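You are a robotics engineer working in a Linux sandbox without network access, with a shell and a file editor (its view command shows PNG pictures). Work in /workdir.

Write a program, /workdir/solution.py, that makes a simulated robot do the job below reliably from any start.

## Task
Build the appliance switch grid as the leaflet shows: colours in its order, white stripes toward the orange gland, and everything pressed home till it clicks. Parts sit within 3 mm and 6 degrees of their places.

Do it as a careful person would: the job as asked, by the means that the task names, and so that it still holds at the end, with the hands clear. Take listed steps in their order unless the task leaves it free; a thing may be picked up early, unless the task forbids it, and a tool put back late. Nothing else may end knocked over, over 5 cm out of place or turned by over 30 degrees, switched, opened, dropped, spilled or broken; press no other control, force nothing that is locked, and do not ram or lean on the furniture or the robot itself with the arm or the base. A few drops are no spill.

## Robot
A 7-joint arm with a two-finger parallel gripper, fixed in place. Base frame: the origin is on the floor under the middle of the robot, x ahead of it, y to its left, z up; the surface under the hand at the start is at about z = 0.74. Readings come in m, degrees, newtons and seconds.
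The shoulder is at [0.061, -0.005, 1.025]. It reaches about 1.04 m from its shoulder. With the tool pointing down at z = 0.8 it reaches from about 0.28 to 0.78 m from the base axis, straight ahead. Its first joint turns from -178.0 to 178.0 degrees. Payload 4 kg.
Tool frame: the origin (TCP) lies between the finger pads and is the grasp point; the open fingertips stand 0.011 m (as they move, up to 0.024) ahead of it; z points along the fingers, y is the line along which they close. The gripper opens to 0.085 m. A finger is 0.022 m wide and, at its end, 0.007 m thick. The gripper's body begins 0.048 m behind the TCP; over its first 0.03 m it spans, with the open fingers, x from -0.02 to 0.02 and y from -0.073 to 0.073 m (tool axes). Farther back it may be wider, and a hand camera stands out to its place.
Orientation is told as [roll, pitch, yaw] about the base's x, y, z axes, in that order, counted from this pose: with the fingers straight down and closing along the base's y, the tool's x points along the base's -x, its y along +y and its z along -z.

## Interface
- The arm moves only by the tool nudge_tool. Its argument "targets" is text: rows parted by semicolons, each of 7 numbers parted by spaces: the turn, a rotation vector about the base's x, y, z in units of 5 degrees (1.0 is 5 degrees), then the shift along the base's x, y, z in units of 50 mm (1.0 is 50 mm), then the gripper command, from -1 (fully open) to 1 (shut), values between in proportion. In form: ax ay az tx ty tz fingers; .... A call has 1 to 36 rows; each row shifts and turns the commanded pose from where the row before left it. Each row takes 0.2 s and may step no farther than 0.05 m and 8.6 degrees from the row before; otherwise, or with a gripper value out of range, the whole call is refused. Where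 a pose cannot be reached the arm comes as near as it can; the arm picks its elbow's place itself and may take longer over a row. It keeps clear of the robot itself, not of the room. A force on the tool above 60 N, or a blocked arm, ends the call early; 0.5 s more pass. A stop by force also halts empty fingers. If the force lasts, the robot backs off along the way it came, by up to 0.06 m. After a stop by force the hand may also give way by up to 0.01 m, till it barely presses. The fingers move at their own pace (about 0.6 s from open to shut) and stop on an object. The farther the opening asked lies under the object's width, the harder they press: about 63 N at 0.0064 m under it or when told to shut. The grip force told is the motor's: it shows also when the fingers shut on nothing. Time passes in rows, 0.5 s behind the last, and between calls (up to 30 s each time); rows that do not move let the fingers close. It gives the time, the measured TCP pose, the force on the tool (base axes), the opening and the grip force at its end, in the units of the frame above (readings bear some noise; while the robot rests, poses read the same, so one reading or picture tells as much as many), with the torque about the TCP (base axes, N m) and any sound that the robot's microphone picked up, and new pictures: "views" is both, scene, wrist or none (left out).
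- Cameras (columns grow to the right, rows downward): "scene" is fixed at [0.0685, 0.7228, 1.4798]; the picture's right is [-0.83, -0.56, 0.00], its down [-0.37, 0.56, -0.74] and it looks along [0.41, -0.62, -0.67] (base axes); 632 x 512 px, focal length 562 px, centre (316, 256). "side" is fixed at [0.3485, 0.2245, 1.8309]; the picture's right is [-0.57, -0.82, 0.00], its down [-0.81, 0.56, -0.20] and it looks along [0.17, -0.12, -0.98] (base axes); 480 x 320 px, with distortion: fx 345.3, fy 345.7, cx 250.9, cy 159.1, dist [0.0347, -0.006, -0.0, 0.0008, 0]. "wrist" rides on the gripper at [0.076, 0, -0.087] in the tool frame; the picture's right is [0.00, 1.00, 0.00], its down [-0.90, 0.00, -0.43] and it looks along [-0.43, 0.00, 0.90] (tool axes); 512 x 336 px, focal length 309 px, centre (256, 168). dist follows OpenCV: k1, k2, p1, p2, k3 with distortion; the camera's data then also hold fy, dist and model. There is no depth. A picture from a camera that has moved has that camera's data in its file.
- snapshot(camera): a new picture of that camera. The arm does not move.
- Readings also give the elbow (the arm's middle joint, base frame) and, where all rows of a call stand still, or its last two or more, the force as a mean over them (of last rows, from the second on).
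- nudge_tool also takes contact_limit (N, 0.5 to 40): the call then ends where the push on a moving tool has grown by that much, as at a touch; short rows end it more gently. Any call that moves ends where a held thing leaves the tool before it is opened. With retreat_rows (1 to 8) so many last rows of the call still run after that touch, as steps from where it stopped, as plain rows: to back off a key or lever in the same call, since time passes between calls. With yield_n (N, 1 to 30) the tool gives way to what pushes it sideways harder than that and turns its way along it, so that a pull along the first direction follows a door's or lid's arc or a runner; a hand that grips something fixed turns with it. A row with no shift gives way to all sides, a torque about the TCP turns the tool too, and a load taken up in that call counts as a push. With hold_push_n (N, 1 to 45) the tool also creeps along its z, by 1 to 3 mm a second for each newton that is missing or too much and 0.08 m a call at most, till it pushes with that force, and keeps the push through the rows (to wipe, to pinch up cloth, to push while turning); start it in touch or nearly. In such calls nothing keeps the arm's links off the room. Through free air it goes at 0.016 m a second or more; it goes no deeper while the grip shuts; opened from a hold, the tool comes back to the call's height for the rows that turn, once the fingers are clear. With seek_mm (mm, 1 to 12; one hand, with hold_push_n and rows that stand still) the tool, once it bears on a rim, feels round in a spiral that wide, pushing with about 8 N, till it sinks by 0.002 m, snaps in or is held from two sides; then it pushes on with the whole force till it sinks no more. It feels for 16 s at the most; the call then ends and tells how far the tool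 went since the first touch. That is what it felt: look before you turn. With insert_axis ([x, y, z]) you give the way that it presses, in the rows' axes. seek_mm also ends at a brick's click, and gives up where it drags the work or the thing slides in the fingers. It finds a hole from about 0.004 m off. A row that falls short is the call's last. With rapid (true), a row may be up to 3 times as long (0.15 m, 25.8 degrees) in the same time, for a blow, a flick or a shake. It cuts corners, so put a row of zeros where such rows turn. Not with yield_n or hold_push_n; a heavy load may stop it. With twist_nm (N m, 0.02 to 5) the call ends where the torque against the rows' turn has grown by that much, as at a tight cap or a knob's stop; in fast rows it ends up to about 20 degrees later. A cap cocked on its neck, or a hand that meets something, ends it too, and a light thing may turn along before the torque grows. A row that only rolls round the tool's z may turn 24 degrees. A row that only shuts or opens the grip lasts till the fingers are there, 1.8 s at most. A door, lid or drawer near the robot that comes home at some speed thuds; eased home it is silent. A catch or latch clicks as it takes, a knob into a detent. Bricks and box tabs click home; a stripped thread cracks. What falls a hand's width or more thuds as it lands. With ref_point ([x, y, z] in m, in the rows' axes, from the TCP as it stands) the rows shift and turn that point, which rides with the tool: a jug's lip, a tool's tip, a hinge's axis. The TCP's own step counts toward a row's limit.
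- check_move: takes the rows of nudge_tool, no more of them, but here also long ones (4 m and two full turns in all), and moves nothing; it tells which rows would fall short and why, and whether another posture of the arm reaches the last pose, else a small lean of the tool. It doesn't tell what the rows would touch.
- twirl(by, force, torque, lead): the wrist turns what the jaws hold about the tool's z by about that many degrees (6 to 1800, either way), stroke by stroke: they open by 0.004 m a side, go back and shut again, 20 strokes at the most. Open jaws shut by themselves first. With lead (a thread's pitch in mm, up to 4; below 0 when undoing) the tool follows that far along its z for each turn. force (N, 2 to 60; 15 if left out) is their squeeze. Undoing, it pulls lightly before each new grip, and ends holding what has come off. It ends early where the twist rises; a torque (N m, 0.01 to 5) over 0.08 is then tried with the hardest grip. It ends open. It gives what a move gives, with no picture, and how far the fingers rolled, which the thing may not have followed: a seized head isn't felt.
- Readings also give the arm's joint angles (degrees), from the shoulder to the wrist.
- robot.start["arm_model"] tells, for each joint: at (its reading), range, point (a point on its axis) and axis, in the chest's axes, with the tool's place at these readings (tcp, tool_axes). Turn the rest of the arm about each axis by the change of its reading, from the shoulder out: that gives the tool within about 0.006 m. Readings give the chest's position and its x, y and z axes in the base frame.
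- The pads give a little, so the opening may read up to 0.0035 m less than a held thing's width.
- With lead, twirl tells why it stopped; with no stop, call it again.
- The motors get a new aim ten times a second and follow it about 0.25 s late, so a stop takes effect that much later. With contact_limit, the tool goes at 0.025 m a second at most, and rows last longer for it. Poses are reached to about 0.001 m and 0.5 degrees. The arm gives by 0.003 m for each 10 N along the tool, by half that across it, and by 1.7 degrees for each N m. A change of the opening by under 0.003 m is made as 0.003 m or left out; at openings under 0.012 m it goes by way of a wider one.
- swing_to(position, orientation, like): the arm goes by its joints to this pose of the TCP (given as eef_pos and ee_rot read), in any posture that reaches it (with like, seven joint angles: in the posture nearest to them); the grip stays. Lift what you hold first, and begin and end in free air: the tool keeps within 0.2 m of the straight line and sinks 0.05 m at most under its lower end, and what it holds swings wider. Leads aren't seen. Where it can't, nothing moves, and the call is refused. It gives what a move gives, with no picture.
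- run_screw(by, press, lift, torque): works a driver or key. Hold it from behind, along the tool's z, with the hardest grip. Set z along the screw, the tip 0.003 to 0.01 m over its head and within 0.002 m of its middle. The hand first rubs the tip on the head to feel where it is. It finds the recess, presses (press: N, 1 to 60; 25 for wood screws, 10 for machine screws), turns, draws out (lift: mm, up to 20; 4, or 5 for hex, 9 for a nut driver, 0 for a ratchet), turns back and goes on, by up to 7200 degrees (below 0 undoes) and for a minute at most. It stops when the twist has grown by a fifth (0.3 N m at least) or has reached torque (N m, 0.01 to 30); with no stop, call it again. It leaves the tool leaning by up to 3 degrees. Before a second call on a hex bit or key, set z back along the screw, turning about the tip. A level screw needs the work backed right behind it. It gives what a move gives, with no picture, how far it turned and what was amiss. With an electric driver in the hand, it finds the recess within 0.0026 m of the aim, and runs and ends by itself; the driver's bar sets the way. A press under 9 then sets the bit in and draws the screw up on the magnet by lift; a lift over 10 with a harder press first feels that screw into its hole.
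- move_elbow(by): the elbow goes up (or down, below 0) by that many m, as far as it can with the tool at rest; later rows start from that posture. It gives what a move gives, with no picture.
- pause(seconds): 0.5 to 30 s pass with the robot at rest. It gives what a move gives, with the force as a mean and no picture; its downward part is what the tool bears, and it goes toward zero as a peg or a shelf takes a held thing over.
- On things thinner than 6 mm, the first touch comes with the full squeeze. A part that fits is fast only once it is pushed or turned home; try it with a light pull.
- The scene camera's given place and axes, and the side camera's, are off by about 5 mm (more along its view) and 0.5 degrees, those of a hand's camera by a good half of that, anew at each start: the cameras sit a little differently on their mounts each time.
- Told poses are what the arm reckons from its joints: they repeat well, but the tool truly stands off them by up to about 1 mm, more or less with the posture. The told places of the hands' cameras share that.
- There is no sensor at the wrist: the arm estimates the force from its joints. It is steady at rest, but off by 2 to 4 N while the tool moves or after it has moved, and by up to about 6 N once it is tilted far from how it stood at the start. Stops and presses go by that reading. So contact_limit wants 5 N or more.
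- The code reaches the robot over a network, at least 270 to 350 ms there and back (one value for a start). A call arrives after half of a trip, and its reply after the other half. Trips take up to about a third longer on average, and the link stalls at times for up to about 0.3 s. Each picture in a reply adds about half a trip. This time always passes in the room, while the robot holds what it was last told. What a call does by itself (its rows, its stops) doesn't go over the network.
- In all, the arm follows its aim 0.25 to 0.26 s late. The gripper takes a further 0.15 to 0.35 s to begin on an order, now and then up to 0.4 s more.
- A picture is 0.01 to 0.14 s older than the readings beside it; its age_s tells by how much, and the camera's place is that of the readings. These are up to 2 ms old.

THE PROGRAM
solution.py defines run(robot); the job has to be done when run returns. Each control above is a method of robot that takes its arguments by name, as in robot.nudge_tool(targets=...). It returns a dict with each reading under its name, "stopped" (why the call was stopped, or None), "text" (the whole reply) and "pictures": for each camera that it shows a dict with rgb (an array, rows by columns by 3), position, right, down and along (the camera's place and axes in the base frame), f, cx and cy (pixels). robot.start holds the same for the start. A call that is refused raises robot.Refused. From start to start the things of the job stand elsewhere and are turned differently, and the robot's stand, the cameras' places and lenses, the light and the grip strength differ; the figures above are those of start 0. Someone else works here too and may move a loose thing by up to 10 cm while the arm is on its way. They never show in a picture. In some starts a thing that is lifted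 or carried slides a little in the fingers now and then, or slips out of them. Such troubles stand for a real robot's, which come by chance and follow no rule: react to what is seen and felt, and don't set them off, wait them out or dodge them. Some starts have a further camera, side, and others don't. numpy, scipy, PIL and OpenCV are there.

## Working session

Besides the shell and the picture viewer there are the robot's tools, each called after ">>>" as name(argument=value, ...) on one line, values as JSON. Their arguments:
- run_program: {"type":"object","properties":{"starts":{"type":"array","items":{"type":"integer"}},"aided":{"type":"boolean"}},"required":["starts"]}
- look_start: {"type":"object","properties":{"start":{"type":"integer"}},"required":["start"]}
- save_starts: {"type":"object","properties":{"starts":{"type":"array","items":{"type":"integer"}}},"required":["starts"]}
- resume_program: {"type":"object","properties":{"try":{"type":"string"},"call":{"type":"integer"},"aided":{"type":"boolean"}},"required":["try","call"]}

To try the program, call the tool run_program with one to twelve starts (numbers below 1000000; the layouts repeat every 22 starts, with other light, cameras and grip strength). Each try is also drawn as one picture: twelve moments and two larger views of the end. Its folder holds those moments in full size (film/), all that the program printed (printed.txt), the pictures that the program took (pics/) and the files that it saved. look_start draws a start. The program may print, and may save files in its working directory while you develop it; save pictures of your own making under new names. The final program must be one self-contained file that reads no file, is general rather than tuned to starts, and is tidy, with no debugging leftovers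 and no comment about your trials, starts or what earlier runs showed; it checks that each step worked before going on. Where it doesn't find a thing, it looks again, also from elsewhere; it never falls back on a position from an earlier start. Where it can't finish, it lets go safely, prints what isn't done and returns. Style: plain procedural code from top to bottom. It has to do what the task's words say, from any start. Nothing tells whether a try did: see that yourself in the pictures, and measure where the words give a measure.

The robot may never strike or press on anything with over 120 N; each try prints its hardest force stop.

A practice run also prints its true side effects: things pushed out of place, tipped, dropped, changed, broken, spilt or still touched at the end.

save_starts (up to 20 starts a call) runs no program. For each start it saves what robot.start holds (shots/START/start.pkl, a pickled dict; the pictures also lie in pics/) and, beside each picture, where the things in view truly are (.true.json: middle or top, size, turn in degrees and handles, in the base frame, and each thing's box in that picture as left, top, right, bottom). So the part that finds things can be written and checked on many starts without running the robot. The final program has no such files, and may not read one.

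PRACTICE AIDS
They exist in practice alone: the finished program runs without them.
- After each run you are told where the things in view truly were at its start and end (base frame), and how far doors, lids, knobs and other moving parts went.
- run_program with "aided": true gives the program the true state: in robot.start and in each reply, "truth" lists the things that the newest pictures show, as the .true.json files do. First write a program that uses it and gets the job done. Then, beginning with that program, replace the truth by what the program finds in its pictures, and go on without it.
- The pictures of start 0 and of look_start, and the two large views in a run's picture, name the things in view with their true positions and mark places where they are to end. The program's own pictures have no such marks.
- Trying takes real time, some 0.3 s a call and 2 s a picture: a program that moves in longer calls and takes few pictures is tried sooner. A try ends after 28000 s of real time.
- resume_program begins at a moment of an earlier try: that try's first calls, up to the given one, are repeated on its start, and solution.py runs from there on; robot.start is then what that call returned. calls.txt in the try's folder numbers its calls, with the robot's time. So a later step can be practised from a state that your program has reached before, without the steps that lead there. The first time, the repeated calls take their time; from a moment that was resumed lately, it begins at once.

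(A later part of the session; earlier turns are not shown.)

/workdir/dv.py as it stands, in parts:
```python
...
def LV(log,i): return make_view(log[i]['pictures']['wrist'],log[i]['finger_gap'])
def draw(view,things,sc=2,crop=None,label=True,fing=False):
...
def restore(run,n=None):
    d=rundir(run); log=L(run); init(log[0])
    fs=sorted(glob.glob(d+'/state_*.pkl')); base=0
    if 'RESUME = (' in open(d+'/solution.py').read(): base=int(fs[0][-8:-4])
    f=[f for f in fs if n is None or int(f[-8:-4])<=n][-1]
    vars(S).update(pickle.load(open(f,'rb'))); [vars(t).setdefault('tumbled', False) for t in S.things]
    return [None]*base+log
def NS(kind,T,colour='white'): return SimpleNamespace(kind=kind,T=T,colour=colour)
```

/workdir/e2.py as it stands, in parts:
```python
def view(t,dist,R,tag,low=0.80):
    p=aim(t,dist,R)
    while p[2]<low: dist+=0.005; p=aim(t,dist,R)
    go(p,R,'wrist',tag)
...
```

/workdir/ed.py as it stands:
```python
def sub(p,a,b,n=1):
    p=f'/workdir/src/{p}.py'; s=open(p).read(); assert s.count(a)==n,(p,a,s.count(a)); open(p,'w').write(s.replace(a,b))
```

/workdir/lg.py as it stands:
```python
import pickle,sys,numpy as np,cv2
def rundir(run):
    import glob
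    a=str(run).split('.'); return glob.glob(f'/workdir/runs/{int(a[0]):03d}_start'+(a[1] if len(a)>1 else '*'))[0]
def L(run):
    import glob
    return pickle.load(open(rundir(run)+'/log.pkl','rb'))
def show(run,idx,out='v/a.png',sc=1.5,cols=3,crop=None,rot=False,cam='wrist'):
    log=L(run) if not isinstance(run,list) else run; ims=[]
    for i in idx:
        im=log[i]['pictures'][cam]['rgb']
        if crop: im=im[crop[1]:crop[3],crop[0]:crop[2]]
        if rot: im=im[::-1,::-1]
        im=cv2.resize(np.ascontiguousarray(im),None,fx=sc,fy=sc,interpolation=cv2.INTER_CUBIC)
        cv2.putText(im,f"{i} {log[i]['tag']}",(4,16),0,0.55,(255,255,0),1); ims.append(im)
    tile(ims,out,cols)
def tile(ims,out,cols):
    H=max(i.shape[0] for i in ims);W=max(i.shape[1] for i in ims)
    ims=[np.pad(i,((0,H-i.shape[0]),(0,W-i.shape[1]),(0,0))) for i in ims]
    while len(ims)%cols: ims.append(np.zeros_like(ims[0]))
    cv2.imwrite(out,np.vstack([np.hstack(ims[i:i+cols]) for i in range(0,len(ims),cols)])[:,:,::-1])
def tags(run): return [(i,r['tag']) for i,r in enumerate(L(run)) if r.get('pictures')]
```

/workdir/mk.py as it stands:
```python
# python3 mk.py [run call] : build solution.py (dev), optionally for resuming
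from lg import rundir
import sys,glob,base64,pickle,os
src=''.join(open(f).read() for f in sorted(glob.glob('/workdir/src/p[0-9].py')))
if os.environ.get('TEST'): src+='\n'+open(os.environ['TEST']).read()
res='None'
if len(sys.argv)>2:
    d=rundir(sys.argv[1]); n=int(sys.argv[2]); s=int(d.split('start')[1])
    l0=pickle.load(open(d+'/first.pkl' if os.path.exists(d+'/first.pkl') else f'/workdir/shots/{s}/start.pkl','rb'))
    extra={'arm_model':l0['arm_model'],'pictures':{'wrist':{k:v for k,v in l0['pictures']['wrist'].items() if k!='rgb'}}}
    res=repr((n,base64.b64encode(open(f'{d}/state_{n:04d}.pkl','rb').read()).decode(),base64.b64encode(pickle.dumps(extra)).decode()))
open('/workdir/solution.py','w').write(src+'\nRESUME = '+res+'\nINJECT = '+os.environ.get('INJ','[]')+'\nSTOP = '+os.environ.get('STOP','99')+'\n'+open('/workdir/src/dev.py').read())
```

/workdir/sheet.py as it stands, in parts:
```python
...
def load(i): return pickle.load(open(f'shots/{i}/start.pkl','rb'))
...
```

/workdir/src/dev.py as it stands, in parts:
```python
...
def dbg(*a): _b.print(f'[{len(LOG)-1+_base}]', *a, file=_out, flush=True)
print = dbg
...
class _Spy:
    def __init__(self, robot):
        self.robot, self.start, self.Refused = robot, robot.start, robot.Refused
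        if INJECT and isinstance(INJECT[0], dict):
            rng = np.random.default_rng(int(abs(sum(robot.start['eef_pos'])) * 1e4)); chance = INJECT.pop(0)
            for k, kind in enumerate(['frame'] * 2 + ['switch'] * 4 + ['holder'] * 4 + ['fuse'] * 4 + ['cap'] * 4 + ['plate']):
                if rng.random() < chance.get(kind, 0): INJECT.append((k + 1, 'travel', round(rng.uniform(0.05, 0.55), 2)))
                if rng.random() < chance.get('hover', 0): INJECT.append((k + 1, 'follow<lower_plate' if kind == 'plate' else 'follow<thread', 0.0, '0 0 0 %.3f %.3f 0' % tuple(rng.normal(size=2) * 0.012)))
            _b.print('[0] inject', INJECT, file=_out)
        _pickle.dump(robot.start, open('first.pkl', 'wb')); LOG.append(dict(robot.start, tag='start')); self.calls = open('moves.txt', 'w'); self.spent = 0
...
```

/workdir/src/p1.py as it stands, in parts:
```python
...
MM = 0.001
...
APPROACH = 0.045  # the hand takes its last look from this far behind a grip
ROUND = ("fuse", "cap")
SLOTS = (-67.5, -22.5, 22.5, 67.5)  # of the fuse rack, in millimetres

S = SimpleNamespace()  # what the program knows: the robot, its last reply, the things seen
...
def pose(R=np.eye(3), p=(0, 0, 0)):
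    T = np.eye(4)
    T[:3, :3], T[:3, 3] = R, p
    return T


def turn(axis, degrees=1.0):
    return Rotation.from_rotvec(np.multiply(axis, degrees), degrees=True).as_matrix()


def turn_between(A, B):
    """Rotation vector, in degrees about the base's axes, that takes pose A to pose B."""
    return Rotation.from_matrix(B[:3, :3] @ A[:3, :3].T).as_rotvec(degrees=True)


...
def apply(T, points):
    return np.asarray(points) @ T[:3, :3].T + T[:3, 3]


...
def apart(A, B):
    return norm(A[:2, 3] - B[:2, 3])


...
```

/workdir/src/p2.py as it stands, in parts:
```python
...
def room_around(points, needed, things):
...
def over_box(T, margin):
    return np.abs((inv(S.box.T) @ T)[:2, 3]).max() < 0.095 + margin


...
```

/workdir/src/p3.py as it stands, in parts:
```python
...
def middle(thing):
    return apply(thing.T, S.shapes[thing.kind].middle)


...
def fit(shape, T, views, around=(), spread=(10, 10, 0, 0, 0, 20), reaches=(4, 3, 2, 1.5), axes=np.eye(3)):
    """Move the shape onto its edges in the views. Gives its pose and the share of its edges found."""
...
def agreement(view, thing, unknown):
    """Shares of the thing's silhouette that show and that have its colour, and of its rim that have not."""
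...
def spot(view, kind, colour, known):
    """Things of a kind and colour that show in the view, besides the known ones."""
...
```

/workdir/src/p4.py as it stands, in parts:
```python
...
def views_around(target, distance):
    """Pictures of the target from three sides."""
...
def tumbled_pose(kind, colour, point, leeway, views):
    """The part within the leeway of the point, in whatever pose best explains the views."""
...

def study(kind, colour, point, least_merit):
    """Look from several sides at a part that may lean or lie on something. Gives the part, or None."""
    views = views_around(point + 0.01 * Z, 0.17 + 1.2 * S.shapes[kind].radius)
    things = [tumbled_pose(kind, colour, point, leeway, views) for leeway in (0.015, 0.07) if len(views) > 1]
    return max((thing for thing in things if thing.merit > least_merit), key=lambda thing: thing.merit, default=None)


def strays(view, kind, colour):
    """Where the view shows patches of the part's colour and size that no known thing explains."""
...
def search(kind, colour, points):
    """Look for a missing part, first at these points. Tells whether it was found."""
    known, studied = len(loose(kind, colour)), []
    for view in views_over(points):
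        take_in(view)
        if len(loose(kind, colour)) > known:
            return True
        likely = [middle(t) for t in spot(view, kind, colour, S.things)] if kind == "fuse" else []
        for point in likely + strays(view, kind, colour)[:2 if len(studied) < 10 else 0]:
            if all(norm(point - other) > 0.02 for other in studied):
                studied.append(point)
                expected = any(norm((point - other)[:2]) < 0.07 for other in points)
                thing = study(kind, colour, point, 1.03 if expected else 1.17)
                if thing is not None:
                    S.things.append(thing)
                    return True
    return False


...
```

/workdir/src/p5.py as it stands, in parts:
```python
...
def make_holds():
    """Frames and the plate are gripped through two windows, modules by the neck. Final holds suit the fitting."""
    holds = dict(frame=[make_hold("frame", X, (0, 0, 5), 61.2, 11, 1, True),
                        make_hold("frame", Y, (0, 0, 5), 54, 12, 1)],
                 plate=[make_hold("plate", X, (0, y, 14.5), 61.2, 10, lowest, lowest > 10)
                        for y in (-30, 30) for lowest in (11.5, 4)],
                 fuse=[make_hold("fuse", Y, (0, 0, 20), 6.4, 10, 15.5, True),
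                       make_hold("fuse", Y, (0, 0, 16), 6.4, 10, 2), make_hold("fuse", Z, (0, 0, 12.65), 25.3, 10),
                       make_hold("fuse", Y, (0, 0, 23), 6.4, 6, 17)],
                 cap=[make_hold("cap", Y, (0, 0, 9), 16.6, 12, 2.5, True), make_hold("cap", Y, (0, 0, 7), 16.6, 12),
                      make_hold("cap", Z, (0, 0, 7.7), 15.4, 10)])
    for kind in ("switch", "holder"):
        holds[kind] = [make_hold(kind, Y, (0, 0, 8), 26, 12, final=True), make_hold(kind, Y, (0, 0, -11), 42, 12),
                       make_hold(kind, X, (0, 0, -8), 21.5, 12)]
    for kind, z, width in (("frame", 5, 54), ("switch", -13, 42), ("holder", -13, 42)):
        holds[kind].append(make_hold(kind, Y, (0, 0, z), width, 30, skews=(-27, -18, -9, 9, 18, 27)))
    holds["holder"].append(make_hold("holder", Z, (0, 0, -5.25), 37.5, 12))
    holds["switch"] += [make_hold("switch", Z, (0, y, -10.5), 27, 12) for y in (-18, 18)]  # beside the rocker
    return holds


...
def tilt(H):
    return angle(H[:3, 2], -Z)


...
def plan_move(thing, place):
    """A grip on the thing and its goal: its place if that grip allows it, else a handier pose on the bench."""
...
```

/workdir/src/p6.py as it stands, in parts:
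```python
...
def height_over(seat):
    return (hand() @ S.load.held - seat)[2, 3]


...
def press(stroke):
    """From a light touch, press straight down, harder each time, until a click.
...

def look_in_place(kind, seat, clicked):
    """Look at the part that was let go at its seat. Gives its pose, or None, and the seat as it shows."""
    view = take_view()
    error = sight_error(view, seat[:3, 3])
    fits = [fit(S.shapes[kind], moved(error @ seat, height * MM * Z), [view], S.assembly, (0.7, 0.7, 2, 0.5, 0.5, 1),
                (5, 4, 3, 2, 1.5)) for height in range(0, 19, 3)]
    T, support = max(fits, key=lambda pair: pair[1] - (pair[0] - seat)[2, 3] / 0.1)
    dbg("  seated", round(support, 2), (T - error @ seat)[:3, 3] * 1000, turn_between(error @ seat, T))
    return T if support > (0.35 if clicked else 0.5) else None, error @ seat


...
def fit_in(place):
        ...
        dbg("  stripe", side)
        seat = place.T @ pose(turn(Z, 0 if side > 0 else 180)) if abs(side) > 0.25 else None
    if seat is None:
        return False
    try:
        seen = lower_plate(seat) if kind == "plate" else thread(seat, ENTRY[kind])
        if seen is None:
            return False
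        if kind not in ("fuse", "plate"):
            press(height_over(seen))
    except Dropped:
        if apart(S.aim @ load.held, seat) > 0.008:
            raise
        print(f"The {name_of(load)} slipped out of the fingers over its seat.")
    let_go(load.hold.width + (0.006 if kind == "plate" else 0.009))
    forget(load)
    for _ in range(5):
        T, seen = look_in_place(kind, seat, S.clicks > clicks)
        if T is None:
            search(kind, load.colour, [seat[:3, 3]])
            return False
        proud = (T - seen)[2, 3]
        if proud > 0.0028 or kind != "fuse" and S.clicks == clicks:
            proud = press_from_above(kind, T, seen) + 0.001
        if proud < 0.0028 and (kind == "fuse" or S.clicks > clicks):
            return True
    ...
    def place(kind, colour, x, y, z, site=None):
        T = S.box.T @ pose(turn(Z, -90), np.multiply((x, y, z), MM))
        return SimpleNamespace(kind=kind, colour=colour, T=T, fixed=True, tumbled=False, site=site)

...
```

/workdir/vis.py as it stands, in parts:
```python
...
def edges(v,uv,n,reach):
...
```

```bash
cd /workdir && cat > e7.py <<'EOF'
from dv import *
def cocked(kind, colour, seats, views):
    shape, fits = S.shapes[kind], []
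    for seat, height, roll, pitch in itertools.product(seats, (6, 13, 20), range(-24, 25, 12), (-7, 7)):
        start = seat @ pose(turn((roll, pitch, 0))) @ pose(p=height * MM * Z)
        fits.append(fit(shape, start, views, S.assembly, (2, 2, 2, 4, 4, 3), (6, 5, 4, 3, 2, 1.5)))
    fits.sort(key=lambda p:-p[1])
    return fits
ims=[]
for run,c,ids in (('42.21',415,(418,421)),('42.64',347,(350,353)),('42.67',494,(497,500)),('42.65',185,None),('42.67',195,None),('42.68',151,None)):
    log=restore(run,c); pl=S.places[0]
    ids=ids or [i for i,r in enumerate(log) if r.get('pictures') and i>=c][:2]
    views=[LV(log,i) for i in ids]
    for k in (0,1):
        t=time.time(); fits=cocked(pl.kind,pl.colour,[S.places[k].T],views); T,s=fits[0]
        th=NS(pl.kind,T,pl.colour)
        print(run,k,round(time.time()-t,1),[round(f[1],2) for f in fits[:6]],(inv(S.places[k].T)@T)[:3,3]*1000,turn_between(np.eye(4),inv(S.places[k].T)@T).round(1),np.mean([agreement(v,th,v.fingers>0) for v in views],axis=0).round(2), round(room_around(apply(T,S.shapes[pl.kind].points),0,S.assembly)*1000,1))
        if k==0: ims+=[draw(v,[th]+S.assembly[:0],sc=4,crop=15) for v in views]
tile(ims,'v/a.png',4)
EOF
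python3 e7.py
```

```text
42.21 0 0.8 [np.float64(0.74), np.float64(0.73), np.float64(0.73), np.float64(0.73), np.float64(0.52), np.float64(0.47)] [ 1.2385  3.25   18.4698] [-7.3  3.9  1. ] [1.   0.95 0.45] -0.4
42.21 1 0.7 [np.float64(0.45), np.float64(0.44), np.float64(0.44), np.float64(0.44), np.float64(0.44), np.float64(0.44)] [-3.028   8.1611 15.5831] [-23.3  -2.3  -2.3] [0.99 0.84 0.18] -2.0
42.64 0 0.7 [np.float64(0.72), np.float64(0.72), np.float64(0.72), np.float64(0.54), np.float64(0.48), np.float64(0.47)] [-0.2668  4.5298 12.6119] [-31.2  -0.9  -0.7] [1.   0.96 0.25] -0.6
42.64 1 0.7 [np.float64(0.48), np.float64(0.43), np.float64(0.43), np.float64(0.42), np.float64(0.4), np.float64(0.4)] [-0.3976  2.883  -0.6655] [-14.8  -8.3  -0.9] [1.   0.91 0.1 ] -2.4
42.67 0 0.8 [np.float64(0.7), np.float64(0.7), np.float64(0.7), np.float64(0.7), np.float64(0.7), np.float64(0.65)] [-0.5606  4.543  17.0161] [-15.7   0.1   0.2] [1.   0.94 0.38] 0.1
42.67 1 0.7 [np.float64(0.42), np.float64(0.42), np.float64(0.41), np.float64(0.4), np.float64(0.39), np.float64(0.39)] [-2.3602  1.7153 12.3814] [-16.   -4.9   1. ] [0.99 0.78 0.17] -2.6
42.65 0 0.9 [np.float64(0.36), np.float64(0.35), np.float64(0.34), np.float64(0.33), np.float64(0.32), np.float64(0.32)] [-0.131   0.2111 18.4094] [ 0.8 11.3  0.8] [1.   0.89 0.72] -2.2
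42.65 1 0.9 [np.float64(0.44), np.float64(0.43), np.float64(0.43), np.float64(0.41), np.float64(0.41), np.float64(0.41)] [-2.6447  0.0038 11.8109] [16.2 -3.6  1. ] [1.   0.45 0.66] -2.5
42.67 0 0.9 [np.float64(0.36), np.float64(0.36), np.float64(0.34), np.float64(0.34), np.float64(0.33), np.float64(0.33)] [-3.6621 -6.7845 22.8601] [29.4 -5.7  2.9] [1.   0.53 0.65] -0.6
42.67 1 0.9 [np.float64(0.36), np.float64(0.36), np.float64(0.33), np.float64(0.32), np.float64(0.32), np.float64(0.32)] [ 3.6173 -4.8416 16.5241] [17.2 14.8 -3.7] [0.99 0.59 0.64] -2.5
42.68 0 0.8 [np.float64(0.59), np.float64(0.57), np.float64(0.46), np.float64(0.45), np.float64(0.45), np.float64(0.45)] [-0.0031  4.415  13.788 ] [-31.   -5.6   1. ] [1.   0.83 0.97] -1.4
42.68 1 0.9 [np.float64(0.39), np.float64(0.36), np.float64(0.36), np.float64(0.36), np.float64(0.35), np.float64(0.35)] [-1.2398  3.3005  2.3097] [-17.4  -6.5   0.1] [1.   0.01 0.77] -2.5
```

View /workdir/v/a.png

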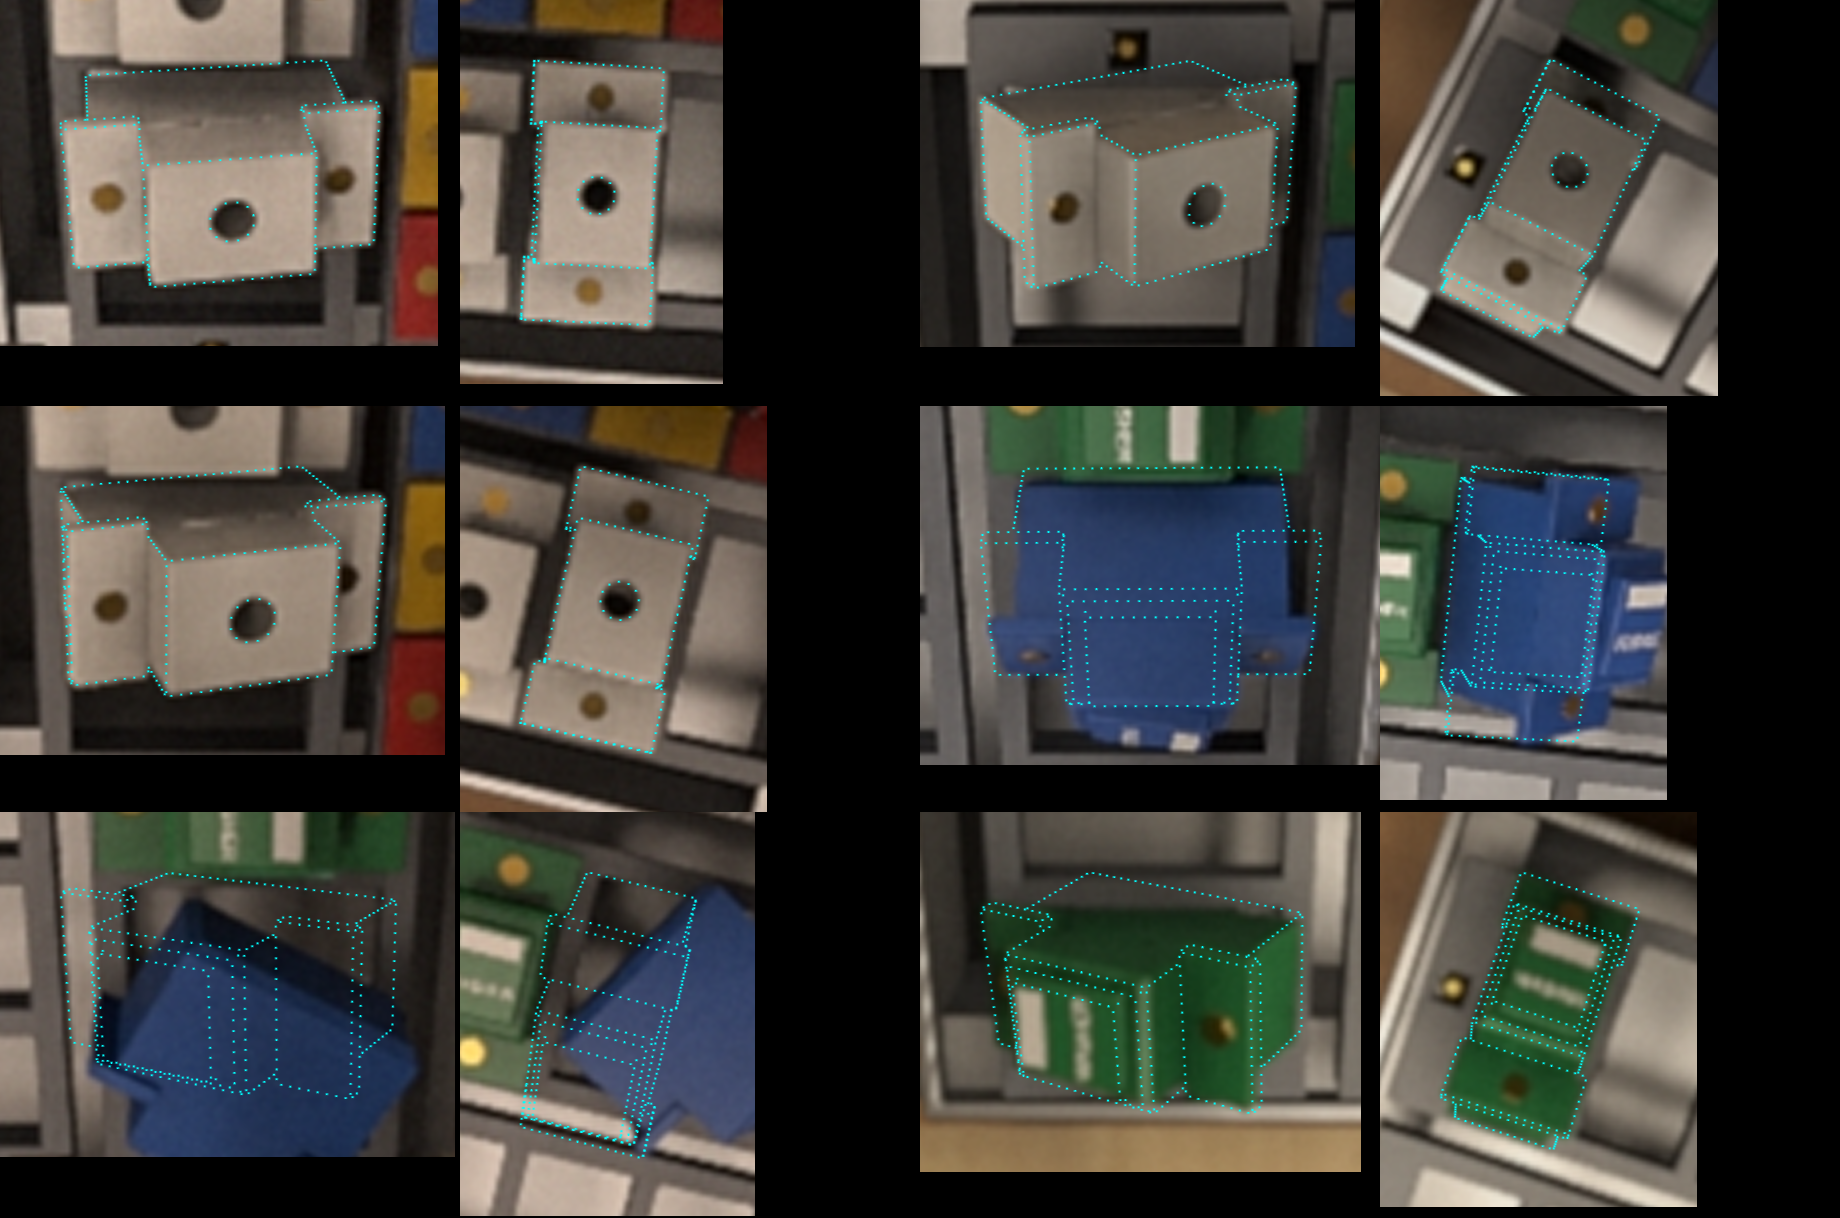

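```bash
cd /workdir && python3 - <<'EOF'
from ed import sub
sub('p1','''ROUND = ("fuse", "cap")
''','''ROUND = ("fuse", "cap")
MODULES = ("switch", "holder")
''')
sub('p5','''    for kind in ("switch", "holder"):
        holds[kind] = [''','''    for kind in MODULES:
        holds[kind] = [''')
sub('p4','''def study(kind, colour, point, least_merit):
    """Look from several sides at a part that may lean or lie on something. Gives the part, or None."""
    views = views_around(point + 0.01 * Z, 0.17 + 1.2 * S.shapes[kind].radius)
    things = [tumbled_pose(kind, colour, point, leeway, views) for leeway in (0.015, 0.07) if len(views) > 1]
''','''def cocked_poses(kind, colour, point, views):
    """The ways in which a module may stick aslant in an open window near the point, rated mainly by its edges."""
    seats = [place.T for place in S.places if place.kind in MODULES and apart(place.T, pose(p=point)) < 0.035]
    for seat, height, roll, pitch in itertools.product(seats, (6, 13, 20), range(-36, 37, 12), (-7, 7)):
        thing = SimpleNamespace(kind=kind, colour=colour, fixed=False, tumbled=True, view=views[-1], range=np.inf)
        start = seat @ pose(turn((roll, pitch, 0))) @ pose(p=height * MM * Z)
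        thing.T, support = fit(S.shapes[kind], start, views, S.things, (2, 2, 2, 4, 4, 3), (6, 5, 4, 3, 2, 1.5))
        thing.merit = support + 0.55 * np.mean([agreement(view, thing, view.fingers > 0)[1] for view in views])
        yield thing


def study(kind, colour, point, least_merit):
    """Look from several sides at a part that may lean or lie on something. Gives the part, or None."""
    views = views_around(point + 0.01 * Z, 0.17 + 1.2 * S.shapes[kind].radius)
    if len(views) < 2:
        return None
    things = [tumbled_pose(kind, colour, point, leeway, views) for leeway in (0.015, 0.07)]
    things += cocked_poses(kind, colour, point, views) if kind in MODULES else []
    dbg("  best", round(max(thing.merit for thing in things), 2))
''')
sub('p4','''        likely = [middle(t) for t in spot(view, kind, colour, S.things)] if kind == "fuse" else []
        for point in likely + strays(view, kind, colour)[:2 if len(studied) < 10 else 0]:
''','''        likely = [middle(t) for t in spot(view, kind, colour, S.things)] if kind == "fuse" else []
        likely += strays(view, kind, colour)[:2 if len(studied) < 10 else 0]
        likely += [p * (1, 1, 0) + (S.bench + 0.065) * Z for p in points[:1] if over_box(pose(p=p), -0.015)]
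        for point in likely:
''')
sub('p6','''def look_in_place(kind, seat, clicked):''','''def look_in_place(kind, seat, least_support):''')
sub('p6','''support > (0.35 if clicked else 0.5) else None''','''support > least_support else None''')
sub('p6','''look_in_place(kind, seat, S.clicks > clicks)''','''look_in_place(kind, seat, 0.35 if felt_in or S.clicks > clicks else 0.62)''')
sub('p6','''        if kind not in ("fuse", "plate"):
            press(height_over(seen))
    except Dropped:
        if apart(S.aim @ load.held, seat) > 0.008:
            raise
''','''        if kind not in ("fuse", "plate"):
            press(height_over(seen))
        felt_in = kind != "plate"
    except Dropped:
        if apart(S.aim @ load.held, seat) > 0.008:
            raise
        felt_in = False
''')
s=open('src/dev.py').read()
s=s.replace("chance.get('hover', 0)","chance.get('hover_' + kind, 0)")
open('src/dev.py','w').write(s)
EOF
grep -n '"switch", "holder"' src/p*.py; sed -n '/^def fit_in/,/^# ---/p' src/p6.py
```

```text
src/p1.py:23:MODULES = ("switch", "holder")
def fit_in(place):
    """Bring the held part home in its place. Tells whether it is."""
    load, kind, clicks = S.load, S.load.kind, S.clicks
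    seat = seat_for(place, load, load.hold, inv(load.held))
    if kind == "switch":
        view = take_view()
        side = stripe_side(view, load.T) if measure_load(view) else 0
        dbg("  stripe", side)
        seat = place.T @ pose(turn(Z, 0 if side > 0 else 180)) if abs(side) > 0.25 else None
    if seat is None:
        return False
    try:
        seen = lower_plate(seat) if kind == "plate" else thread(seat, ENTRY[kind])
        if seen is None:
            return False
        if kind not in ("fuse", "plate"):
            press(height_over(seen))
        felt_in = kind != "plate"
    except Dropped:
        if apart(S.aim @ load.held, seat) > 0.008:
            raise
        felt_in = False
        print(f"The {name_of(load)} slipped out of the fingers over its seat.")
    let_go(load.hold.width + (0.006 if kind == "plate" else 0.009))
    forget(load)
    for _ in range(5):
        T, seen = look_in_place(kind, seat, 0.35 if felt_in or S.clicks > clicks else 0.62)
        if T is None:
            search(kind, load.colour, [seat[:3, 3]])
            return False
        proud = (T - seen)[2, 3]
        if proud > 0.0028 or kind != "fuse" and S.clicks == clicks:
            proud = press_from_above(kind, T, seen) + 0.001
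        if proud < 0.0028 and (kind == "fuse" or S.clicks > clicks):
            return True
    raise Stuck(f"the {name_of(place)} did not click home")


# ---------------------------------------------------------------- the job
```

```bash
cd /workdir && INJ="[dict(hover_holder=0.55,hover_switch=0.3,hover_cap=0.3,hover_plate=0.7)]" python3 mk.py && python3 - <<'EOF'
import sys; sys.path.insert(0,'/workdir')
from dv import *
log=restore('42.67',494); pl=S.places[0]
views=[LV(log,i) for i in (497,500)]
t=time.time(); r=list(cocked_poses('holder','white',pl.T[:3,3]+.02*Z,views)); b=max(r,key=lambda t:t.merit); print(len(r),time.time()-t,b.merit,middle(b))
S.things.append(b); g,goal=plan_move(b,pl); print(g.cost,tilt(g.H),g.hold.width,goal)
log=restore('42.64',347); pl=S.places[0]
views=[LV(log,i) for i in (350,353)]
t=time.time(); r=list(cocked_poses('holder','white',pl.T[:3,3]+.02*Z,views)); b=max(r,key=lambda t:t.merit); print(len(r),time.time()-t,b.merit,middle(b))
S.things.append(b); g,goal=plan_move(b,pl); print(g and (g.cost,tilt(g.H),g.hold.width),goal)
EOF
```

```text
84 3.037365436553955 1.2142802227611278 [0.6425 0.1358 0.8059]
1.33608639276713 15.715593990753012 0.026000000000000002 None
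84 3.078331708908081 1.2460872250164112 [0.5413 0.2423 0.8029]
(np.float64(1.0887598531952818), np.float64(6.244712760358862), 0.021500000000000002) [[-0.1815  0.9834  0.      0.52  ]
 [-0.9834 -0.1815  0.      0.38  ]
 [ 0.      0.      1.      0.7627]
 [ 0.      0.      0.      1.    ]]
```

>>> run_program(starts=[21,64,66,67,68,69])

```text
start 21: the program ran to its end; ended at 1727 s after 782 calls; force stops 0; side effects: none; picture: runs/043_start21/film.png
truly, at the start (base frame, m): brown fuse middle [0.67, -0.182, 0.753], turned -90.0 degrees; brown fuse middle [0.67, -0.272, 0.753], turned -90.0 degrees; black fuse middle [0.67, -0.137, 0.753], turned -90.0 degrees; red fuse middle [0.67, -0.227, 0.753], turned -90.0 degrees; grid frame middle [0.403, 0.069, 0.745], turned 120.0 degrees; grid frame middle [0.553, 0.27, 0.745], turned -167.0 degrees; washer switch middle [0.515, -0.272, 0.752], turned 72.0 degrees; fridge switch middle [0.347, -0.047, 0.752], turned 61.0 degrees; hood switch middle [0.733, -0.258, 0.752], turned 7.0 degrees; hob switch middle [0.611, -0.154, 0.752], turned -31.0 degrees; fuse holder middle [0.296, -0.14, 0.752], turned 3.0 degrees; fuse holder middle [0.707, -0.355, 0.752], turned -95.0 degrees; fuse holder middle [0.678, -0.062, 0.752], turned 101.0 degrees; fuse holder middle [0.423, -0.258, 0.752], turned -79.0 degrees; fuse cap middle [0.731, 0.39, 0.748], turned 109.0 degrees; fuse cap middle [0.668, 0.329, 0.748], turned 55.0 degrees
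truly, at the end (base frame, m): grid frame middle [0.6, 0.05, 0.791], turned 90.0 degrees; grid frame middle [0.54, 0.05, 0.791], turned 90.0 degrees; washer switch middle [0.599, 0.092, 0.793], turned -90.0 degrees; fridge switch middle [0.599, 0.064, 0.793], turned -90.0 degrees; hood switch middle [0.599, 0.036, 0.793], turned -90.0 degrees; hob switch middle [0.6, 0.008, 0.793], turned -90.0 degrees; fuse holder middle [0.54, 0.092, 0.791], turned -90.0 degrees; fuse holder middle [0.54, 0.036, 0.791], turned -90.0 degrees; fuse holder middle [0.539, 0.064, 0.791], turned -90.0 degrees; fuse holder middle [0.539, 0.008, 0.791], turned -90.0 degrees; fuse cap middle [0.539, 0.008, 0.817], turned 176.0 degrees; fuse cap middle [0.539, 0.064, 0.817], turned 136.0 degrees; fuse cap middle [0.54, 0.092, 0.817], turned -29.0 degrees; fuse cap middle [0.54, 0.036, 0.817], turned 134.0 degrees; cover plate middle [0.57, 0.05, 0.8], turned -90.0 degrees; leaflet middle [0.892, 0.07, 0.873], turned -78.0 degrees

start 64: the program ran to its end; ended at 1879 s after 860 calls; force stops 9, the hardest at 74 N; side effects: none; picture: runs/043_start64/film.png
truly, at the start (base frame, m): brown fuse middle [0.67, -0.122, 0.753], turned -90.0 degrees; black fuse middle [0.67, 0.013, 0.753], turned -90.0 degrees; red fuse middle [0.67, -0.077, 0.753], turned -90.0 degrees; grid frame middle [0.545, 0.424, 0.745], turned 88.0 degrees; grid frame middle [0.694, 0.411, 0.745], turned 86.0 degrees; washer switch middle [0.511, -0.038, 0.752], turned 42.0 degrees; fridge switch middle [0.502, -0.143, 0.752], turned -142.0 degrees; hood switch middle [0.422, -0.023, 0.752], turned 99.0 degrees; hob switch middle [0.423, -0.125, 0.752], turned -164.0 degrees; fuse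 holder middle [0.489, 0.056, 0.752], turned 28.0 degrees; fuse holder middle [0.741, -0.185, 0.752], turned 146.0 degrees; fuse holder middle [0.624, -0.114, 0.752], turned 117.0 degrees; fuse holder middle [0.366, 0.162, 0.752], turned -78.0 degrees; fuse cap middle [0.722, 0.208, 0.748], turned 4.0 degrees; fuse cap middle [0.706, 0.52, 0.748], turned 157.0 degrees; fuse cap middle [0.429, 0.339, 0.748], turned 170.0 degrees
truly, at the end (base frame, m): grid frame middle [0.6, 0.2, 0.791], turned 90.0 degrees; grid frame middle [0.54, 0.2, 0.791], turned 90.0 degrees; washer switch middle [0.599, 0.242, 0.793], turned -90.0 degrees; fridge switch middle [0.599, 0.214, 0.793], turned -90.0 degrees; hood switch middle [0.599, 0.186, 0.793], turned -90.0 degrees; hob switch middle [0.6, 0.158, 0.793], turned -90.0 degrees; fuse holder middle [0.54, 0.243, 0.791], turned -90.0 degrees; fuse holder middle [0.741, -0.185, 0.752], turned 146.0 degrees; fuse holder middle [0.561, 0.001, 0.759], turned -180.0 degrees; fuse holder middle [0.541, 0.218, 0.808], turned 91.0 degrees; fuse cap middle [0.722, 0.208, 0.748], turned 4.0 degrees; fuse cap middle [0.706, 0.52, 0.748], turned 157.0 degrees; fuse cap middle [0.429, 0.339, 0.748], turned 170.0 degrees; fuse cap middle [0.607, 0.39, 0.748], turned -123.0 degrees; cover plate middle [0.555, 0.572, 0.773], turned -90.0 degrees; leaflet middle [0.866, 0.23, 0.873], turned -85.0 degrees

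start 66: the program ran to its end; ended at 2623 s after 1208 calls; force stops 1, the hardest at 64 N; side effects: none; picture: runs/043_start66/film.png
truly, at the start (base frame, m): brown fuse middle [0.67, -0.182, 0.753], turned -90.0 degrees; brown fuse middle [0.67, -0.272, 0.753], turned -90.0 degrees; red fuse middle [0.67, -0.227, 0.753], turned -90.0 degrees; grid frame middle [0.398, 0.1, 0.745], turned -55.0 degrees; grid frame middle [0.326, 0.326, 0.745], turned -64.0 degrees; washer switch middle [0.317, -0.106, 0.752], turned 86.0 degrees; fridge switch middle [0.602, -0.134, 0.752], turned -165.0 degrees; hood switch middle [0.354, -0.209, 0.752], turned -38.0 degrees; hob switch middle [0.528, -0.206, 0.752], turned 156.0 degrees; fuse holder middle [0.684, -0.062, 0.752], turned -161.0 degrees; fuse holder middle [0.693, 0.15, 0.752], turned -43.0 degrees; fuse holder middle [0.602, -0.246, 0.752], turned 89.0 degrees; fuse holder middle [0.47, -0.29, 0.752], turned -99.0 degrees; fuse cap middle [0.497, 0.221, 0.748], turned 16.0 degrees; fuse cap middle [0.466, 0.274, 0.748], turned -8.0 degrees; fuse cap middle [0.705, 0.06, 0.748], turned 138.0 degrees
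truly, at the end (base frame, m): grid frame middle [0.6, 0.05, 0.791], turned -90.0 degrees; grid frame middle [0.54, 0.05, 0.791], turned -90.0 degrees; washer switch middle [0.6, 0.092, 0.793], turned -90.0 degrees; fridge switch middle [0.6, 0.064, 0.793], turned -90.0 degrees; hood switch middle [0.6, 0.036, 0.793], turned -91.0 degrees; hob switch middle [0.599, 0.008, 0.793], turned -89.0 degrees; fuse holder middle [0.54, 0.064, 0.791], turned -90.0 degrees; fuse holder middle [0.539, 0.036, 0.791], turned -90.0 degrees; fuse holder middle [0.54, 0.008, 0.791], turned 90.0 degrees; fuse holder middle [0.54, 0.092, 0.791], turned 90.0 degrees; fuse cap middle [0.54, 0.064, 0.817], turned 71.0 degrees; fuse cap middle [0.54, 0.092, 0.817], turned 52.0 degrees; fuse cap middle [0.539, 0.036, 0.817], turned 173.0 degrees; fuse cap middle [0.54, 0.008, 0.817], turned -70.0 degrees; cover plate middle [0.57, 0.05, 0.8], turned -90.0 degrees; leaflet middle [0.858, 0.027, 0.873], turned -87.0 degrees

start 67: the program ran to its end; ended at 1679 s after 770 calls; force stops 0; side effects: none; picture: runs/043_start67/film.png
truly, at the start (base frame, m): brown fuse middle [0.77, -0.082, 0.753], turned -90.0 degrees; black fuse middle [0.77, -0.037, 0.753], turned -90.0 degrees; red fuse middle [0.77, -0.127, 0.753], turned -90.0 degrees; grid frame middle [0.476, 0.393, 0.745], turned 149.0 degrees; grid frame middle [0.645, 0.318, 0.745], turned -9.0 degrees; washer switch middle [0.556, -0.21, 0.752], turned -175.0 degrees; fridge switch middle [0.408, 0.007, 0.752], turned 100.0 degrees; hood switch middle [0.551, 0.125, 0.752], turned -11.0 degrees; hob switch middle [0.657, -0.308, 0.752], turned 115.0 degrees; fuse holder middle [0.704, 0.008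, 0.752], turned -92.0 degrees; fuse holder middle [0.491, 0.03, 0.752], turned -25.0 degrees; fuse holder middle [0.786, 0.042, 0.752], turned 70.0 degrees; fuse holder middle [0.561, -0.06, 0.752], turned -1.0 degrees; fuse cap middle [0.858, 0.473, 0.748], turned -15.0 degrees; fuse cap middle [0.727, 0.389, 0.748], turned -175.0 degrees; fuse cap middle [0.551, 0.264, 0.748], turned 95.0 degrees
truly, at the end (base frame, m): grid frame middle [0.7, 0.15, 0.791], turned 90.0 degrees; grid frame middle [0.64, 0.15, 0.791], turned -90.0 degrees; washer switch middle [0.701, 0.192, 0.793], turned -90.0 degrees; fridge switch middle [0.699, 0.164, 0.793], turned -90.0 degrees; hood switch middle [0.699, 0.136, 0.793], turned -90.0 degrees; hob switch middle [0.699, 0.109, 0.793], turned -90.0 degrees; fuse holder middle [0.64, 0.136, 0.791], turned -90.0 degrees; fuse holder middle [0.64, 0.192, 0.791], turned -90.0 degrees; fuse holder middle [0.639, 0.108, 0.791], turned 90.0 degrees; fuse holder middle [0.639, 0.164, 0.791], turned -90.0 degrees; fuse cap middle [0.93, 0.453, 0.748], turned -14.0 degrees; fuse cap middle [0.639, 0.164, 0.817], turned -115.0 degrees; fuse cap middle [0.64, 0.192, 0.817], turned 166.0 degrees; fuse cap middle [0.64, 0.136, 0.817], turned -146.0 degrees; cover plate middle [0.655, 0.522, 0.773], turned -90.0 degrees

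start 68: the program ran to its end; ended at 3208 s after 1403 calls; force stops 0; side effects: none; picture: runs/043_start68/film.png
truly, at the start (base frame, m): brown fuse middle [0.67, -0.082, 0.753], turned -90.0 degrees; brown fuse middle [0.67, -0.172, 0.753], turned -90.0 degrees; black fuse middle [0.67, -0.037, 0.753], turned -90.0 degrees; red fuse middle [0.67, -0.127, 0.753], turned -90.0 degrees; grid frame middle [0.373, 0.216, 0.745], turned 26.0 degrees; grid frame middle [0.576, 0.339, 0.745], turned -162.0 degrees; washer switch middle [0.483, -0.076, 0.752], turned -25.0 degrees; fridge switch middle [0.546, -0.248, 0.752], turned -21.0 degrees; hood switch middle [0.378, -0.097, 0.752], turned -48.0 degrees; hob switch middle [0.423, 0.11, 0.752], turned -105.0 degrees; fuse holder middle [0.471, 0.015, 0.752], turned 85.0 degrees; fuse holder middle [0.585, -0.061, 0.752], turned -150.0 degrees; fuse holder middle [0.819, -0.169, 0.752], turned 88.0 degrees; fuse holder middle [0.419, -0.275, 0.752], turned -22.0 degrees; fuse cap middle [0.682, 0.4, 0.748], turned -61.0 degrees; fuse cap middle [0.726, 0.075, 0.748], turned -67.0 degrees
truly, at the end (base frame, m): black fuse middle [0.54, 0.137, 0.809], turned 45.0 degrees; red fuse middle [0.54, 0.108, 0.809], turned 15.0 degrees; grid frame middle [0.6, 0.15, 0.791], turned -90.0 degrees; grid frame middle [0.54, 0.15, 0.791], turned 90.0 degrees; washer switch middle [0.599, 0.192, 0.793], turned -90.0 degrees; fridge switch middle [0.599, 0.164, 0.793], turned -90.0 degrees; hood switch middle [0.599, 0.136, 0.793], turned -90.0 degrees; hob switch middle [0.599, 0.108, 0.793], turned -90.0 degrees; fuse holder middle [0.539, 0.108, 0.791], turned -90.0 degrees; fuse holder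 middle [0.541, 0.164, 0.791], turned -90.0 degrees; fuse holder middle [0.539, 0.136, 0.791], turned -90.0 degrees; fuse holder middle [0.54, 0.192, 0.791], turned -90.0 degrees; fuse cap middle [0.682, 0.4, 0.748], turned -61.0 degrees; fuse cap middle [0.581, -0.021, 0.748], turned -91.0 degrees; fuse cap middle [0.54, 0.192, 0.817], turned -128.0 degrees; fuse cap middle [0.541, 0.164, 0.817], turned -32.0 degrees

start 69: the program ran to its end; ended at 1739 s after 774 calls; force stops 7, the hardest at 80 N; side effects: none; picture: runs/043_start69/film.png
truly, at the start (base frame, m): brown fuse middle [0.67, -0.232, 0.753], turned -90.0 degrees; brown fuse middle [0.67, -0.322, 0.753], turned -90.0 degrees; black fuse middle [0.67, -0.187, 0.753], turned -90.0 degrees; red fuse middle [0.67, -0.277, 0.753], turned -90.0 degrees; grid frame middle [0.486, 0.232, 0.745], turned -81.0 degrees; grid frame middle [0.652, 0.229, 0.745], turned 4.0 degrees; washer switch middle [0.548, -0.472, 0.752], turned -97.0 degrees; fridge switch middle [0.723, -0.339, 0.752], turned 137.0 degrees; hood switch middle [0.537, -0.283, 0.752], turned -56.0 degrees; hob switch middle [0.538, -0.386, 0.752], turned 174.0 degrees; fuse holder middle [0.707, 0.05, 0.752], turned 168.0 degrees; fuse holder middle [0.712, -0.147, 0.752], turned -1.0 degrees; fuse holder middle [0.4, -0.375, 0.752], turned -117.0 degrees; fuse holder middle [0.355, -0.152, 0.752], turned 136.0 degrees; fuse cap middle [0.673, 0.314, 0.748], turned -58.0 degrees; fuse cap middle [0.383, 0.036, 0.748], turned -121.0 degrees
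truly, at the end (base frame, m): brown fuse middle [0.67, -0.232, 0.753], turned -90.0 degrees; brown fuse middle [0.67, -0.322, 0.753], turned -90.0 degrees; black fuse middle [0.67, -0.187, 0.753], turned -90.0 degrees; red fuse middle [0.67, -0.277, 0.753], turned -90.0 degrees; grid frame middle [0.6, 0.0, 0.791], turned -90.0 degrees; grid frame middle [0.54, 0.0, 0.791], turned -90.0 degrees; washer switch middle [0.601, 0.042, 0.793], turned -90.0 degrees; fridge switch middle [0.6, 0.014, 0.793], turned -90.0 degrees; hood switch middle [0.599, -0.014, 0.793], turned -90.0 degrees; hob switch middle [0.599, -0.042, 0.793], turned -90.0 degrees; fuse holder middle [0.533, -0.176, 0.752], turned -40.0 degrees; fuse holder middle [0.712, -0.147, 0.752], turned -1.0 degrees; fuse holder middle [0.541, 0.018, 0.808], turned -90.0 degrees; fuse holder middle [0.54, 0.043, 0.791], turned -90.0 degrees; fuse cap middle [0.673, 0.314, 0.748], turned -58.0 degrees; fuse cap middle [0.383, 0.036, 0.748], turned -121.0 degrees
```

```bash
cd /workdir; for s in 21 64 66 67 68 69; do echo "== $s"; grep -E "slipped|Stopped|built|Traceback" runs/043_start$s/out.txt | cut -c1-120 | sed 's/slipped out of the fingers//' | tr '\n' ' '; echo; done; for s in 64 69; do n=$(grep "holder slipped.*seat" runs/043_start$s/out.txt | tail -1 | sed 's/\[\([0-9]*\)\].*/\1/'); ./sm.sh 43.$s $n $((n+60)) | cut -c1-900; done
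```

```text
== 21
[386] The white holder  over its seat. [591] The black cap  over its seat. [615] The black cap . [666] The black cap . [704] The black cap  over its seat. [781] The switch grid is built. 
== 64
[313] The white holder  over its seat. [703] The white holder  over its seat. [744] The white holder . [856] Stopped: the white holder would not go in. Not fitted: white holder, white holder, white holder, brown fuse, brown 
== 66
[135] The green switch  over its seat. [196] The blue switch  over its seat. [225] The blue switch . [258] The blue switch . [454] The white holder  over its seat. [933] The white holder . [1107] The black cap  over its seat. [1169] The white plate . [1207] The switch grid is built. 
== 67
[173] The blue switch  over its seat. [378] The white holder  over its seat. [470] The white holder  over its seat. [531] The white holder  over its seat. [746] The black cap  over its seat. [769] Stopped: there is no place to look from. Not fitted: black cap, white plate. 
== 68
[144] The green switch  over its seat. [238] The blue switch  over its seat. [699] The black cap  over its seat. [1402] Stopped: the black cap would not go in. Not fitted: black cap, black cap, black cap, white plate. 
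== 69
[275] The red switch  over its seat. [376] The white holder  over its seat. [600] The white holder . [769] The white holder . [773] Stopped: the white holder would not go in. Not fitted: white holder, white holder, white holder, brown fuse, brown 

[703] The white holder slipped out of the fingers over its seat. |seated 0.3 [0.5 0.8 6.4] [-0.1 0.1 0.5] |tumbled holder [0.54 0.21 0.8 ] 0.65 0.34 [0.51 -0.15 -0.85] |tumbled holder [0.54 0.2 0.79] 0.52 0.3 [0.88 0.1 -0.47] |best 0.92 >holder .41 -0.19 .75 t85 m1.59 g26 20 1.52 .54 -0.2  .76 0 65 >holder .54 -0.2 .76 t0 m1.63 g26 0 .16 final
[744] The white holder slipped out of the fingers. >holder .58 -0.09 .75 t85 m1.58 g26 15 .46 .56 -0.1  .76 0 70 |last look 0.76 0.65 |load 0.9 [-1.6 -0.0 0.8] [-0.0 -0.5 0.0]

[376] The white holder slipped out of the fingers over its seat. |seated 0.2 [-0.0 2.4 3.3] [-0.2 0.0 -0.4] |tumbled holder [0.54 0.01 0.81] 0.71 0.35 [-0.6 -0.44 0.67] |tumbled holder [0.54 -0. 0.8 ] 0.47 0.38 [-1. 0.07 -0.07] |best 0.96 |tumbled holder [0.52 0.05 0.78] 0.36 0.46 [-0.2 0.98 -0.09] |tumbled holder [0.52 0.06 0.76] 0.45 0.59 [0.04 1. 0.01] |best 0.45 |tumbled holder [0.64 0.71 0.75] 0.55 0.34 [0.05 -0.04 1. ] |tumbled holder [0.64 0.71 0.75] 0.55 0.33 [0.05 -0.04 1. ] |best 0.55 |tumbled holder [0.54 0.01 0.82] 0.73 0.48 [0.93 0.01 0.37] |tumbled holder [0.54 0. 0.81] 0.7 0.4 [0.99 0.04 0.11] |best 1.01
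```

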